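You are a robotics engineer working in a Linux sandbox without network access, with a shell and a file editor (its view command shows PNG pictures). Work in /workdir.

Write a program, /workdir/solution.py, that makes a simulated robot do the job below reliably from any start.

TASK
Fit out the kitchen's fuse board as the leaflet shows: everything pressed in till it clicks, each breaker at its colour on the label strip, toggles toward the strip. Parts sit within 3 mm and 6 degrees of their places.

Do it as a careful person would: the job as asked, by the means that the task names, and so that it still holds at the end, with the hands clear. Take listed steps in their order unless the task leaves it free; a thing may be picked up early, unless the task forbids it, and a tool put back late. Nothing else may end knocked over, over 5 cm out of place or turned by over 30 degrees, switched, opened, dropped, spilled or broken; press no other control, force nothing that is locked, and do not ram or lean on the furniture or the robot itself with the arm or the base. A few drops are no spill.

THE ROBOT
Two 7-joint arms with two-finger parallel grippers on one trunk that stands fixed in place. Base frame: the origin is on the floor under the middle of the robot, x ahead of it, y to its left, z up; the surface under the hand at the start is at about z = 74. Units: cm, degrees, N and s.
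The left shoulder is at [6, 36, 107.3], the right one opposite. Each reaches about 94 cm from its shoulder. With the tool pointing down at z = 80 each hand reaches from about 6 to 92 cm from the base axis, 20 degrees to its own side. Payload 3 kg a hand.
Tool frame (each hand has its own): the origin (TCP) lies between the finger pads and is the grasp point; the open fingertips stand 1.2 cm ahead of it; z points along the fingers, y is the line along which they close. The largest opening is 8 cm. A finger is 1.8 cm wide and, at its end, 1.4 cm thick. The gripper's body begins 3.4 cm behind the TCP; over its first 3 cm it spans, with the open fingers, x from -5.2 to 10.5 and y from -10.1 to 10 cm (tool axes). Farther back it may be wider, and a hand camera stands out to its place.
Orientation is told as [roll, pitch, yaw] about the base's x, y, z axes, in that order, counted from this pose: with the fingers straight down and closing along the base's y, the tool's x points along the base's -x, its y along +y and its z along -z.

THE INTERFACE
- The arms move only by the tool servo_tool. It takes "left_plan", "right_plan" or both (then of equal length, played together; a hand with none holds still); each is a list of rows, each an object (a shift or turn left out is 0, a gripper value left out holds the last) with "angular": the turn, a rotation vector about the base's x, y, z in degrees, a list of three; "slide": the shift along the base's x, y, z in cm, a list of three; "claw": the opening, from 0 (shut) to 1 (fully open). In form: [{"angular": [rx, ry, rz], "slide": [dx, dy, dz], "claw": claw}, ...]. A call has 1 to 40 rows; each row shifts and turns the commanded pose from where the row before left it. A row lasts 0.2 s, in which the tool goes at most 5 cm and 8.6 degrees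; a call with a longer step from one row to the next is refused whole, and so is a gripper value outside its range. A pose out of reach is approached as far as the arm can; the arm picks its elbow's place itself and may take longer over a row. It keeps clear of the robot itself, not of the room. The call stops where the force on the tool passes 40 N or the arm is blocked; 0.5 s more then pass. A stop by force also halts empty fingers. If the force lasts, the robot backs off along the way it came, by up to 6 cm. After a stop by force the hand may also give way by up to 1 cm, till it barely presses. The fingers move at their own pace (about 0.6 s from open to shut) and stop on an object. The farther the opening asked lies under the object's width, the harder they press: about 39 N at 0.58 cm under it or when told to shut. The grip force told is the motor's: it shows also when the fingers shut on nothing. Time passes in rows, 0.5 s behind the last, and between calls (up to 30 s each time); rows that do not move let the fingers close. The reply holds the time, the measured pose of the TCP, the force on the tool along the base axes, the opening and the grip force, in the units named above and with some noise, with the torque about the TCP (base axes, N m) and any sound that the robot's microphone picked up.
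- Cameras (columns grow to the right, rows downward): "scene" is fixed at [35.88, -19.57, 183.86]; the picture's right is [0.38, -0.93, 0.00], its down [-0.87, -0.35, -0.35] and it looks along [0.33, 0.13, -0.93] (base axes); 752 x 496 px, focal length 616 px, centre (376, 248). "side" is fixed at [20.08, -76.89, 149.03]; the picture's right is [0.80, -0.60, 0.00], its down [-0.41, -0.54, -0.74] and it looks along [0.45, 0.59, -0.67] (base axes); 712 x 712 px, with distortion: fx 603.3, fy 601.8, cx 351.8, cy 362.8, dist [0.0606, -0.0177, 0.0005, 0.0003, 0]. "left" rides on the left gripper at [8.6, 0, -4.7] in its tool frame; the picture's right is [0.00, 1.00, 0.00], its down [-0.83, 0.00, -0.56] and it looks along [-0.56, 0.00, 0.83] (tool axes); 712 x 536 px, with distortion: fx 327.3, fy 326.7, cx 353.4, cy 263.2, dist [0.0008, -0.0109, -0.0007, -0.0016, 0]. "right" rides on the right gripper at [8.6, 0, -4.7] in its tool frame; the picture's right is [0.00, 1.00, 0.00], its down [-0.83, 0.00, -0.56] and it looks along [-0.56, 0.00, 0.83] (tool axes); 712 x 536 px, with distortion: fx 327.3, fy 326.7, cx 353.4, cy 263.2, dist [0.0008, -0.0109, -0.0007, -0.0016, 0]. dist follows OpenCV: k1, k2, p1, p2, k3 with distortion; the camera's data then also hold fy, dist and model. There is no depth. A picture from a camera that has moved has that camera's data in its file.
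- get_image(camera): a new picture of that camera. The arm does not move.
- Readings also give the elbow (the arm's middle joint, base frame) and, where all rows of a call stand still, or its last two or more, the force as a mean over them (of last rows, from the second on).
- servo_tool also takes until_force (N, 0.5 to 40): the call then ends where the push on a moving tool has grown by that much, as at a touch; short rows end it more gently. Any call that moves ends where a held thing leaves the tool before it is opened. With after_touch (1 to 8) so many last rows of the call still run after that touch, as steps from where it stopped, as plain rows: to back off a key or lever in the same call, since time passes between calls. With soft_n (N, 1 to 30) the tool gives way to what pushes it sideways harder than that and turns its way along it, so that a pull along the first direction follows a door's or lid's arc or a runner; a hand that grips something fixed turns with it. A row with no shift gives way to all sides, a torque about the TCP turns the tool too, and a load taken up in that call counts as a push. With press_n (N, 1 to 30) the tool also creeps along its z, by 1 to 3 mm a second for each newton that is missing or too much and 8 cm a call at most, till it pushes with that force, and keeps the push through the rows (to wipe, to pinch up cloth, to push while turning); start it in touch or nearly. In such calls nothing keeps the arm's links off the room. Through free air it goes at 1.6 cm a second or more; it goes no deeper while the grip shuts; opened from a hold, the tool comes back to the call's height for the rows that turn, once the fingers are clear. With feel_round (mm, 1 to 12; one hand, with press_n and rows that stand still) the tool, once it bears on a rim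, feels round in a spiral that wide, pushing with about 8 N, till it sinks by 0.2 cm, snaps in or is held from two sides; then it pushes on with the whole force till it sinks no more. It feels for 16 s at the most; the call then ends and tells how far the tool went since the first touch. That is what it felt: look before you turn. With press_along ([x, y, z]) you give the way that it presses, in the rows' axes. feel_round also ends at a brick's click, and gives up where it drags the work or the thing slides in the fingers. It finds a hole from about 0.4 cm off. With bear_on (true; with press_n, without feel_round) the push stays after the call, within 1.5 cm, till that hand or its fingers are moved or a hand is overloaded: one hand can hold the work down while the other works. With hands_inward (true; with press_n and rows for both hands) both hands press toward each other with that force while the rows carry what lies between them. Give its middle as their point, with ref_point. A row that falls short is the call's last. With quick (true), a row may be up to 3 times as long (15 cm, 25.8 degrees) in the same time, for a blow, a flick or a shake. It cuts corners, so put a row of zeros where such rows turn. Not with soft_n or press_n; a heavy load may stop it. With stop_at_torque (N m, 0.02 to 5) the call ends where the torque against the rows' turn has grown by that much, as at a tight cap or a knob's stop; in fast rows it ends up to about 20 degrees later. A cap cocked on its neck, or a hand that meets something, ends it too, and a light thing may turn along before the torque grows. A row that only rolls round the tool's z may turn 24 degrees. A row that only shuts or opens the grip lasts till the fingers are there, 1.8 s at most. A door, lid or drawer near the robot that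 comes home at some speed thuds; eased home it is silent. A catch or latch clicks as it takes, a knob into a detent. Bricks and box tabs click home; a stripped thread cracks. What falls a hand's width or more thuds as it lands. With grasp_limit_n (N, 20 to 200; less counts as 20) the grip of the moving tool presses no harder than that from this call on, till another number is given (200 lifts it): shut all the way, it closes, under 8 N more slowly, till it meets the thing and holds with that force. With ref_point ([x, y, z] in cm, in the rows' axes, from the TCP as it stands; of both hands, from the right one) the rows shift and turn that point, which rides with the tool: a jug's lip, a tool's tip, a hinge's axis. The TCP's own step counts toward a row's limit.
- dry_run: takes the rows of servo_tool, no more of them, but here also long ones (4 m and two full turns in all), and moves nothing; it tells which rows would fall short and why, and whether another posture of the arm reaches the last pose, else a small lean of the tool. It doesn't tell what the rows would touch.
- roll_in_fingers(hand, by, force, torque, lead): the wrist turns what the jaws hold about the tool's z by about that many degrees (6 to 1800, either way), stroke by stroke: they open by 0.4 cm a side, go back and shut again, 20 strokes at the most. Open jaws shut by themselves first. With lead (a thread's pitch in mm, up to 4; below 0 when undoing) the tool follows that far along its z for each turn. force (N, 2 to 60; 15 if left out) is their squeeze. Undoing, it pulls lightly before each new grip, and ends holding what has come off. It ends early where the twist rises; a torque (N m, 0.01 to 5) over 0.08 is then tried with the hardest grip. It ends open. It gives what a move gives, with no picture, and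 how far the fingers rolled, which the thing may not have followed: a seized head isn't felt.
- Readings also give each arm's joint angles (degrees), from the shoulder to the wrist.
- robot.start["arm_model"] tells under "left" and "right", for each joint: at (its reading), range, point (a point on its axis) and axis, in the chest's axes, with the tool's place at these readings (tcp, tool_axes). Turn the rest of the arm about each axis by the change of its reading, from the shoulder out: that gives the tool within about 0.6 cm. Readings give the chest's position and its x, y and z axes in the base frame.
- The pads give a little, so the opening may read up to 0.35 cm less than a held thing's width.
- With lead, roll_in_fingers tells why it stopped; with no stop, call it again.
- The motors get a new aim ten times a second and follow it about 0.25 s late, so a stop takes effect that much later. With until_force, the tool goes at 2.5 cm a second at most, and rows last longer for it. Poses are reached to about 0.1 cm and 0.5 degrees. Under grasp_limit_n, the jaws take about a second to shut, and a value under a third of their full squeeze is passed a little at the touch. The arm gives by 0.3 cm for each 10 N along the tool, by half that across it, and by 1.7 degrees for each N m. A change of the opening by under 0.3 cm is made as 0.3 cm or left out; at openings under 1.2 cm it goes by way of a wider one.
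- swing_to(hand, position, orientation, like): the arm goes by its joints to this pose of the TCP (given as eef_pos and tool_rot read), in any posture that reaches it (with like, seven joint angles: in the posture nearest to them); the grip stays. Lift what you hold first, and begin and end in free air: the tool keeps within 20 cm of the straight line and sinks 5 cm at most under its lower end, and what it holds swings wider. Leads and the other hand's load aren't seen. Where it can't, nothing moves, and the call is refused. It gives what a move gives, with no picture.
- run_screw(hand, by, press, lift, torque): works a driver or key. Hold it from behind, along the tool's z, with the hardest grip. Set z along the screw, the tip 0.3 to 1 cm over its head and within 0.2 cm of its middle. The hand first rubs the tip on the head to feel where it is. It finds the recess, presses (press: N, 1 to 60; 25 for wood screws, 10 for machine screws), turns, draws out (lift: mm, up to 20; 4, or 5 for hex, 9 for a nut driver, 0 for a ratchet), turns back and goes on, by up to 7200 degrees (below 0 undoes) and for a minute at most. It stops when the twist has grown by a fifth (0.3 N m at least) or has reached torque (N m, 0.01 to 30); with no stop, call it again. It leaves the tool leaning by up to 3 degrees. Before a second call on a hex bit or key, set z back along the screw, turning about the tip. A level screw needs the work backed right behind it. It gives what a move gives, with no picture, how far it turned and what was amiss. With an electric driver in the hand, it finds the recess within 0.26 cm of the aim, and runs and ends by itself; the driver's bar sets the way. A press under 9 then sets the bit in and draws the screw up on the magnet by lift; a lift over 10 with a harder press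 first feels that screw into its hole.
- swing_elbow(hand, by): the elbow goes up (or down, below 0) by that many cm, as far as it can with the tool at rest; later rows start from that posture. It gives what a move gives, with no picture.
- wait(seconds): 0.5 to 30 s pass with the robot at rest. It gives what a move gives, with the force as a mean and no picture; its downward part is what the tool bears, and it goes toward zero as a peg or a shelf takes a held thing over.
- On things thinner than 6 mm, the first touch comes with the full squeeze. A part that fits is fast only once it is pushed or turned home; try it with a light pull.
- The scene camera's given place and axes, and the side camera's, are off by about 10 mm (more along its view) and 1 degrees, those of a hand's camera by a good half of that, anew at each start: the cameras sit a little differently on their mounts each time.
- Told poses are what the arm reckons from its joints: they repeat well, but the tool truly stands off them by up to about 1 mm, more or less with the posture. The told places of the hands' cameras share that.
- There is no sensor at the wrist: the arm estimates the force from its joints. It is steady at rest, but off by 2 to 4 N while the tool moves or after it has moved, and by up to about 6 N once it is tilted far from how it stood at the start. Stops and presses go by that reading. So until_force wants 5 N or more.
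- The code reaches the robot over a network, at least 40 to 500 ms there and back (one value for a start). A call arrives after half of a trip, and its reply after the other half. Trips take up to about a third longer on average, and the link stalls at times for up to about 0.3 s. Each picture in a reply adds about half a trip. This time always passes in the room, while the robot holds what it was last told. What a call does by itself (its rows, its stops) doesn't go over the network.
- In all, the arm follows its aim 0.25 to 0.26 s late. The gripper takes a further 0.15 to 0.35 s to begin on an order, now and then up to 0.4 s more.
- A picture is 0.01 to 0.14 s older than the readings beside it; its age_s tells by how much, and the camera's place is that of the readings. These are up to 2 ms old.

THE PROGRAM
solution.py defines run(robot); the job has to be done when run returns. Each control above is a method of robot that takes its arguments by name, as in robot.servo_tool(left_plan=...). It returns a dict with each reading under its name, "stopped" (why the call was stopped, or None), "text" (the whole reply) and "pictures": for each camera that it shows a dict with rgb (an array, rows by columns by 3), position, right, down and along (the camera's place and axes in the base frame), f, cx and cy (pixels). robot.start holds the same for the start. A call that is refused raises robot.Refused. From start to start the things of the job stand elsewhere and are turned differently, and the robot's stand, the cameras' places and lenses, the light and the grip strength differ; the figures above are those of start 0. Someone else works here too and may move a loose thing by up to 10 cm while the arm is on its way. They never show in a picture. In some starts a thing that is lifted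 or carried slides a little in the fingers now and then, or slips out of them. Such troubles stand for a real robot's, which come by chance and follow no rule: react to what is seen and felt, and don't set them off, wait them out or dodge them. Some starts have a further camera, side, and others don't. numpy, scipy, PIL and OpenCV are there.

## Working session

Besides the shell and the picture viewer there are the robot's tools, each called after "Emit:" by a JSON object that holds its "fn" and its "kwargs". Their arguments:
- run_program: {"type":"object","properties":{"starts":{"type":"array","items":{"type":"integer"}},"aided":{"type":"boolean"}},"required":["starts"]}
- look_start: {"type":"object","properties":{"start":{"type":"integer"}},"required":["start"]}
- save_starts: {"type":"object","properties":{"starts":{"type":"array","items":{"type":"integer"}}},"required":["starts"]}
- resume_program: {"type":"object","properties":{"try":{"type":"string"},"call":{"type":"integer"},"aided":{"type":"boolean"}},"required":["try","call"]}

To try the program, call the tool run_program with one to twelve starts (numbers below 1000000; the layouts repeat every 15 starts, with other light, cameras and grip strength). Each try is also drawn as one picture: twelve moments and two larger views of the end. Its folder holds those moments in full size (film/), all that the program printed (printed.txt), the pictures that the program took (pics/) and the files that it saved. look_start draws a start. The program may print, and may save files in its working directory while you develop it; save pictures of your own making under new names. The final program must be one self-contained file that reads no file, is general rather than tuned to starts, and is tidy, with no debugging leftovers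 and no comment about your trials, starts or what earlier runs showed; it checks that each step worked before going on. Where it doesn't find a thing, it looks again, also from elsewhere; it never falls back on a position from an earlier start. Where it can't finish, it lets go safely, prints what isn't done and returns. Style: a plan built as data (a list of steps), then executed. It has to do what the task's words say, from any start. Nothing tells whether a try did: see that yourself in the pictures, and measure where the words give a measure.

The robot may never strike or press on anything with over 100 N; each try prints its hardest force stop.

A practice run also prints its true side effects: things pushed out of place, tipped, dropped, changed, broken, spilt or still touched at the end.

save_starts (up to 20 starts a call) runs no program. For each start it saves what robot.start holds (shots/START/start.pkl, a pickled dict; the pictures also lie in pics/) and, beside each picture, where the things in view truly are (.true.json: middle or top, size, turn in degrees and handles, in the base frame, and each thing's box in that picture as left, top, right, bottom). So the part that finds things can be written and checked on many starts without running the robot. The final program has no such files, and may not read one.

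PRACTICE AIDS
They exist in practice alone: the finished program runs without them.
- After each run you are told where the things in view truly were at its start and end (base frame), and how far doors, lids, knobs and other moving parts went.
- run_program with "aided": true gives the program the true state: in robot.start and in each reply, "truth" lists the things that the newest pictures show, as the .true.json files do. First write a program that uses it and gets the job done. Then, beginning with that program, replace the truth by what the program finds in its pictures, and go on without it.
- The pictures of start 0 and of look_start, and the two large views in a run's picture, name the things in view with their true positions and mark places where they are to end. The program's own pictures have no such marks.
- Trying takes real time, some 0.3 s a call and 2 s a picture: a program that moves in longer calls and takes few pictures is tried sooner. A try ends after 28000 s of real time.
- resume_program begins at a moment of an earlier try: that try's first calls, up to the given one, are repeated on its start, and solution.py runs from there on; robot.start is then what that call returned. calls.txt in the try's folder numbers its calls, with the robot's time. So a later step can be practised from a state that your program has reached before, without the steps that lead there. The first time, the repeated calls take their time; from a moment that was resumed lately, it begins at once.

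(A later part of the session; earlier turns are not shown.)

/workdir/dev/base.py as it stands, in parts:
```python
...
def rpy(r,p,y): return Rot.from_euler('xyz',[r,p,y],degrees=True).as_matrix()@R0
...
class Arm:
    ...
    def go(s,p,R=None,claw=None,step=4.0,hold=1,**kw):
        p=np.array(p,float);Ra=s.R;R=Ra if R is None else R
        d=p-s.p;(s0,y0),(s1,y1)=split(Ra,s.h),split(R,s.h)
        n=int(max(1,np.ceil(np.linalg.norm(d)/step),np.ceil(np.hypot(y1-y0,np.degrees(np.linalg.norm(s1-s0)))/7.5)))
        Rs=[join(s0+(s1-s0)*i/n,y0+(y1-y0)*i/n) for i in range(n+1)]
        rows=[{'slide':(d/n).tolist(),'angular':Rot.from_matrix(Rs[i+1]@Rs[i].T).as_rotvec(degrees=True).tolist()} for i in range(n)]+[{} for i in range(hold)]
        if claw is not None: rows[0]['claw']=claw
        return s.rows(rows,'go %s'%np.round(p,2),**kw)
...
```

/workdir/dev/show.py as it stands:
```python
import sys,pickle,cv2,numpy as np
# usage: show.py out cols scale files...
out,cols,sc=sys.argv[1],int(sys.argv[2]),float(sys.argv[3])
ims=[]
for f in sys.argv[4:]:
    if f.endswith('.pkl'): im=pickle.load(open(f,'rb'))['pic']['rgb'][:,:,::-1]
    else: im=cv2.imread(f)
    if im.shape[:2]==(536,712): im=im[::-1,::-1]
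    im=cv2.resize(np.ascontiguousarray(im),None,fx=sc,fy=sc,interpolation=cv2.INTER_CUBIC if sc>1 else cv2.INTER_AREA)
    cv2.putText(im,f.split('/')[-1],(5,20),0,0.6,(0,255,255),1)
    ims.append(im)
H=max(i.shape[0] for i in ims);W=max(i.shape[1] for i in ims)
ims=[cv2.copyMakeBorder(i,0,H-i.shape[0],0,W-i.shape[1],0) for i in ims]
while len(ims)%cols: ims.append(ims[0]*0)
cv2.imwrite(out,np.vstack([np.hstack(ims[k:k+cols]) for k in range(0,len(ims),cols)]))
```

View /workdir/v/a.png

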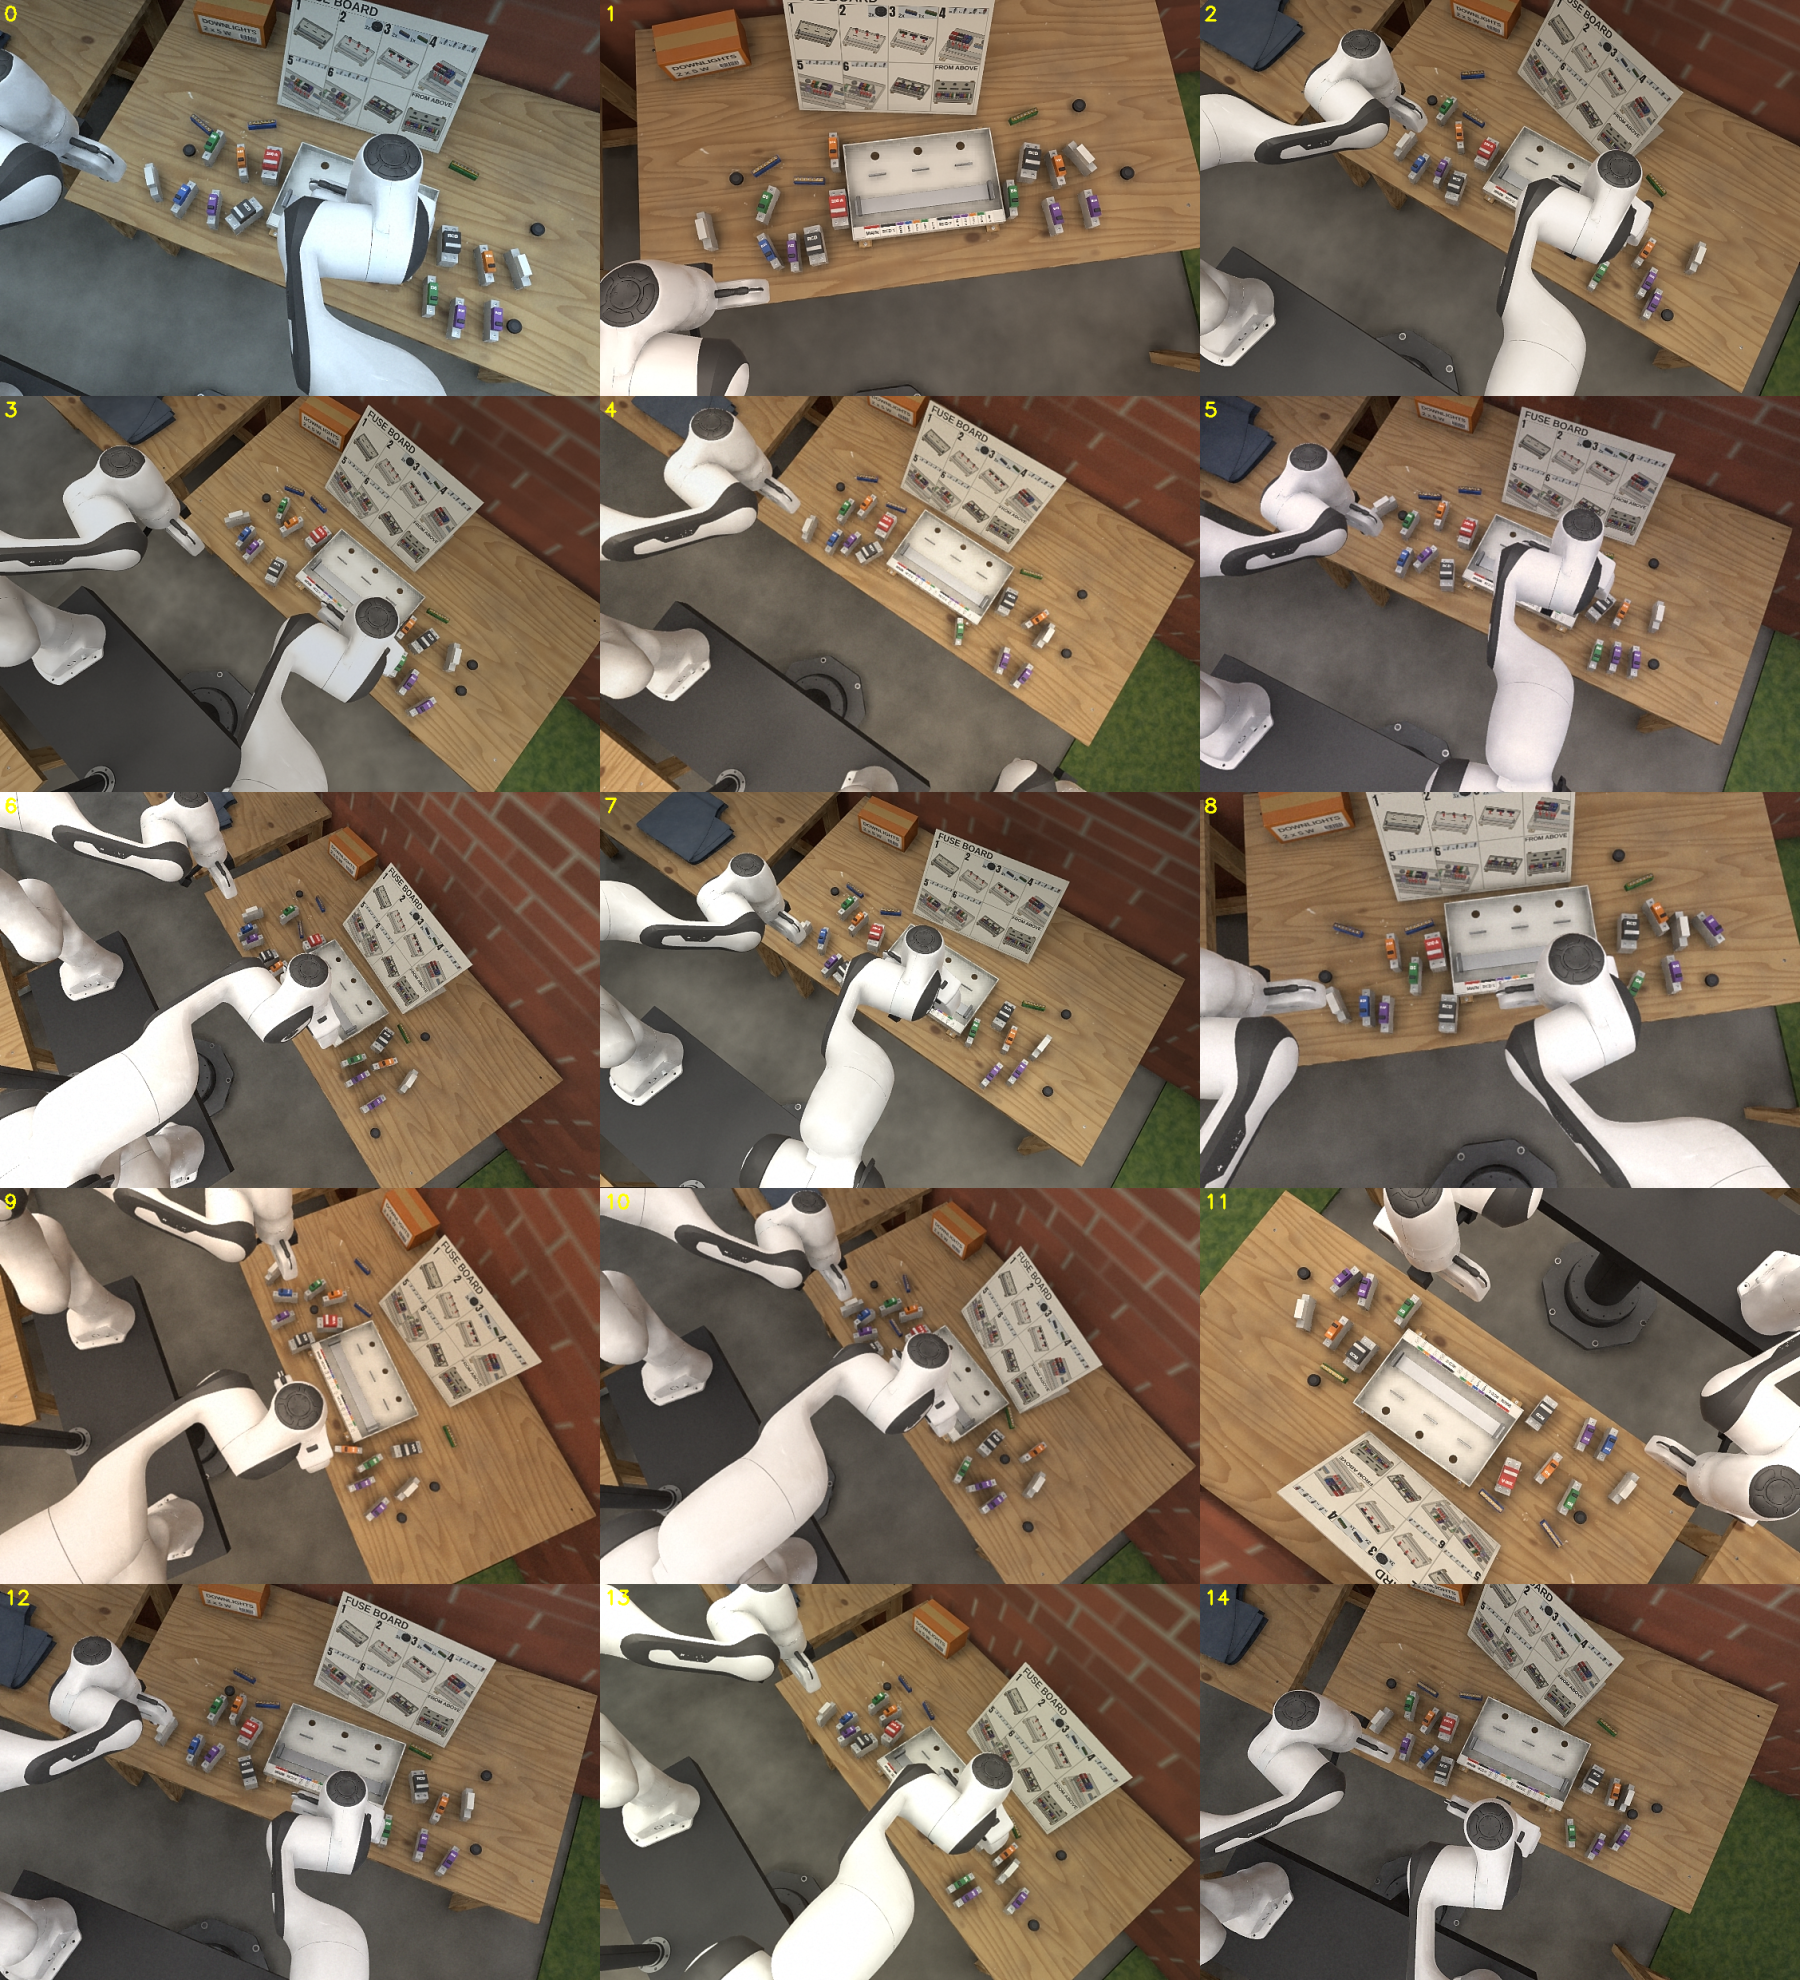

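```bash
cd /workdir; cat dev/base.py > solution.py; cat >> solution.py <<'E'

SH={'left':np.array([6,36,107.3]),'right':np.array([6,-36,107.3])}
def wrist(h,p,R):
    w=p-20.7*R[:,2]-SH[h];z=R[:,2]
    r=w-z*(w@z);r/=np.linalg.norm(r)
    return np.linalg.norm(w-8.8*r)
def view(h,t,psi,H=28,tilt=0):
    R=rpy(0,0,psi)@Rot.from_euler('y',tilt,degrees=True).as_matrix()
    a=np.radians(26);d=R@np.array([-np.sin(a),0,np.cos(a)])
    c=np.array([t[0],t[1],75.])-d*H/-d[2]
    p=c-R@np.array([8.6,0,-4.7])
    while wrist(h,p,R)>70:
        e=(p-SH[h])*[1,1,0];p=p-e/np.linalg.norm(e)*.5
    return p,R
def run(robot):
    L,R=Arm(robot,'left'),Arm(robot,'right')
    park={'left':[40,60,103],'right':[40,-65,103]}
    for a in (L,R): a.go(park[a.h],rpy(0,0,0),claw=1)
    T={}
    def pic(a,n,cam=None):
        o=robot.get_image(camera=cam or a.h)
        pickle.dump({'pic':o['pictures'][cam or a.h],'o':{k:v for k,v in a.last.items() if k!='truth'}},open(n+'.pkl','wb'))
        T[n]=o.get('truth')
    pic(R,'s0','scene')
    red=[t for t in T['s0'] if t['name'].startswith('red')][0]
    B=np.array([75,-7. if abs(robot.start['right_eef_pos'][0]-65.28)<.3 else -17.])
    for a,s in ((R,-1),(L,1)):
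        for i,(t,psi,H,tilt) in enumerate([(B+[0,s*33],-s*90,32,0),(B+[0,s*33],0,32,0),(B+[0,s*33],s*90,32,0),(B+[0,s*4],s*70,26,0),(B,0,26,0),(B,-s*90,26,0),(B,-s*170,26,20)]):
            p,Rr=view(a.h,t,psi,H,tilt);a.go(p,Rr,hold=2);pic(a,a.h[0]+str(i))
        a.go(park[a.h],rpy(0,0,0))
    pickle.dump(T,open('truth.pk','wb'))
E
```

```text
(no output)
```

Emit:
{"fn": "run_program", "kwargs": {"starts": [30,43], "aided": true}}

```text
start 30: the program ran to its end; ended at 68 s after 33 calls; force stops 0; side effects: none; picture: runs/010_start30/film.png
truly, at the start (base frame, cm): cable grommet middle [75.0, 25.3, 74.8], turned -89.0 degrees; cable grommet middle [63.1, -57.7, 74.8], turned -113.0 degrees; cable grommet middle [86.3, -57.7, 74.8], turned -99.0 degrees; green earth bar middle [94.5, -38.2, 75.2], turned -99.0 degrees; blue neutral bar middle [88.1, 11.6, 75.2], turned -63.0 degrees; blue neutral bar middle [82.4, 25.5, 75.2], turned -110.0 degrees; red main switch middle [78.1, 4.5, 77.6], turned -78.0 degrees; black trip switch middle [64.2, 5.4, 77.6], turned -118.0 degrees; purple breaker middle [59.8, -45.3, 77.6], turned -81.0 degrees; blue breaker middle [62.7, 19.9, 77.6], turned -96.0 degrees; orange breaker middle [73.2, -48.0, 77.6], turned -65.0 degrees; green breaker middle [77.2, 19.3, 77.6], turned -92.0 degrees; white blank middle [63.9, 28.7, 77.3], turned -53.0 degrees; black trip switch middle [74.5, -39.4, 77.6], turned -75.0 degrees; purple breaker middle [63.1, 12.5, 77.6], turned -73.0 degrees; purple breaker middle [62.1, -52.4, 77.6], turned -78.0 degrees
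truly, at the end (base frame, cm): cable grommet middle [75.0, 25.3, 74.8], turned -89.0 degrees; cable grommet middle [63.1, -57.7, 74.8], turned -113.0 degrees; cable grommet middle [86.3, -57.7, 74.8], turned -99.0 degrees; green earth bar middle [94.5, -38.2, 75.2], turned -99.0 degrees; blue neutral bar middle [88.1, 11.6, 75.2], turned -63.0 degrees; blue neutral bar middle [82.4, 25.5, 75.2], turned -110.0 degrees; red main switch middle [78.1, 4.5, 77.6], turned -78.0 degrees; black trip switch middle [64.2, 5.4, 77.6], turned -118.0 degrees; purple breaker middle [59.8, -45.3, 77.6], turned -81.0 degrees; blue breaker middle [62.7, 19.9, 77.6], turned -96.0 degrees; orange breaker middle [73.2, -48.0, 77.6], turned -65.0 degrees; green breaker middle [77.2, 19.3, 77.6], turned -92.0 degrees; white blank middle [63.9, 28.7, 77.3], turned -53.0 degrees; black trip switch middle [74.5, -39.4, 77.6], turned -75.0 degrees; purple breaker middle [63.1, 12.5, 77.6], turned -73.0 degrees; purple breaker middle [62.1, -52.4, 77.6], turned -78.0 degrees

start 43: the program ran to its end; ended at 64 s after 33 calls; force stops 0; side effects: none; picture: runs/010_start43/film.png
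truly, at the start (base frame, cm): cable grommet middle [84.6, 32.8, 74.8], turned -77.0 degrees; cable grommet middle [70.6, -55.8, 74.8], turned -119.0 degrees; cable grommet middle [90.9, -46.7, 74.8], turned -101.0 degrees; green earth bar middle [85.7, -31.9, 75.2], turned -109.0 degrees; blue neutral bar middle [90.3, 16.3, 75.2], turned -104.0 degrees; blue neutral bar middle [90.5, 30.0, 75.2], turned -95.0 degrees; red main switch middle [74.3, 15.3, 77.6], turned -74.0 degrees; black trip switch middle [64.2, 17.3, 77.6], turned -91.0 degrees; purple breaker middle [60.4, -39.0, 77.6], turned -95.0 degrees; blue breaker middle [64.4, 27.7, 77.6], turned -81.0 degrees; orange breaker middle [76.9, -36.4, 77.6], turned -88.0 degrees; green breaker middle [77.4, 27.7, 77.6], turned -83.0 degrees; white blank middle [60.7, 34.7, 77.3], turned -72.0 degrees; black trip switch middle [76.0, -29.5, 77.6], turned -89.0 degrees; purple breaker middle [62.2, 22.9, 77.6], turned -92.0 degrees; purple breaker middle [70.7, -48.0, 77.6], turned -80.0 degrees
truly, at the end (base frame, cm): cable grommet middle [84.6, 32.8, 74.8], turned -77.0 degrees; cable grommet middle [70.6, -55.8, 74.8], turned -119.0 degrees; cable grommet middle [90.9, -46.7, 74.8], turned -101.0 degrees; green earth bar middle [85.7, -31.9, 75.2], turned -109.0 degrees; blue neutral bar middle [90.3, 16.3, 75.2], turned -104.0 degrees; blue neutral bar middle [90.5, 30.0, 75.2], turned -95.0 degrees; red main switch middle [74.3, 15.3, 77.6], turned -74.0 degrees; black trip switch middle [64.2, 17.3, 77.6], turned -91.0 degrees; purple breaker middle [60.4, -39.0, 77.6], turned -95.0 degrees; blue breaker middle [64.4, 27.7, 77.6], turned -81.0 degrees; orange breaker middle [76.9, -36.4, 77.6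], turned -88.0 degrees; green breaker middle [77.4, 27.7, 77.6], turned -83.0 degrees; white blank middle [60.7, 34.7, 77.3], turned -72.0 degrees; black trip switch middle [76.0, -29.5, 77.6], turned -89.0 degrees; purple breaker middle [62.2, 22.9, 77.6], turned -92.0 degrees; purple breaker middle [70.7, -48.0, 77.6], turned -80.0 degrees
```

```bash
cd /workdir; r=runs/010_start43; python3 dev/show.py v/a.png 3 0.8 $r/s0.pkl $r/r[0-6].pkl $r/l[0-6].pkl; grep -v "\[\]$" $r/log.txt | cut -c1-300
```

```text
(no output)
```

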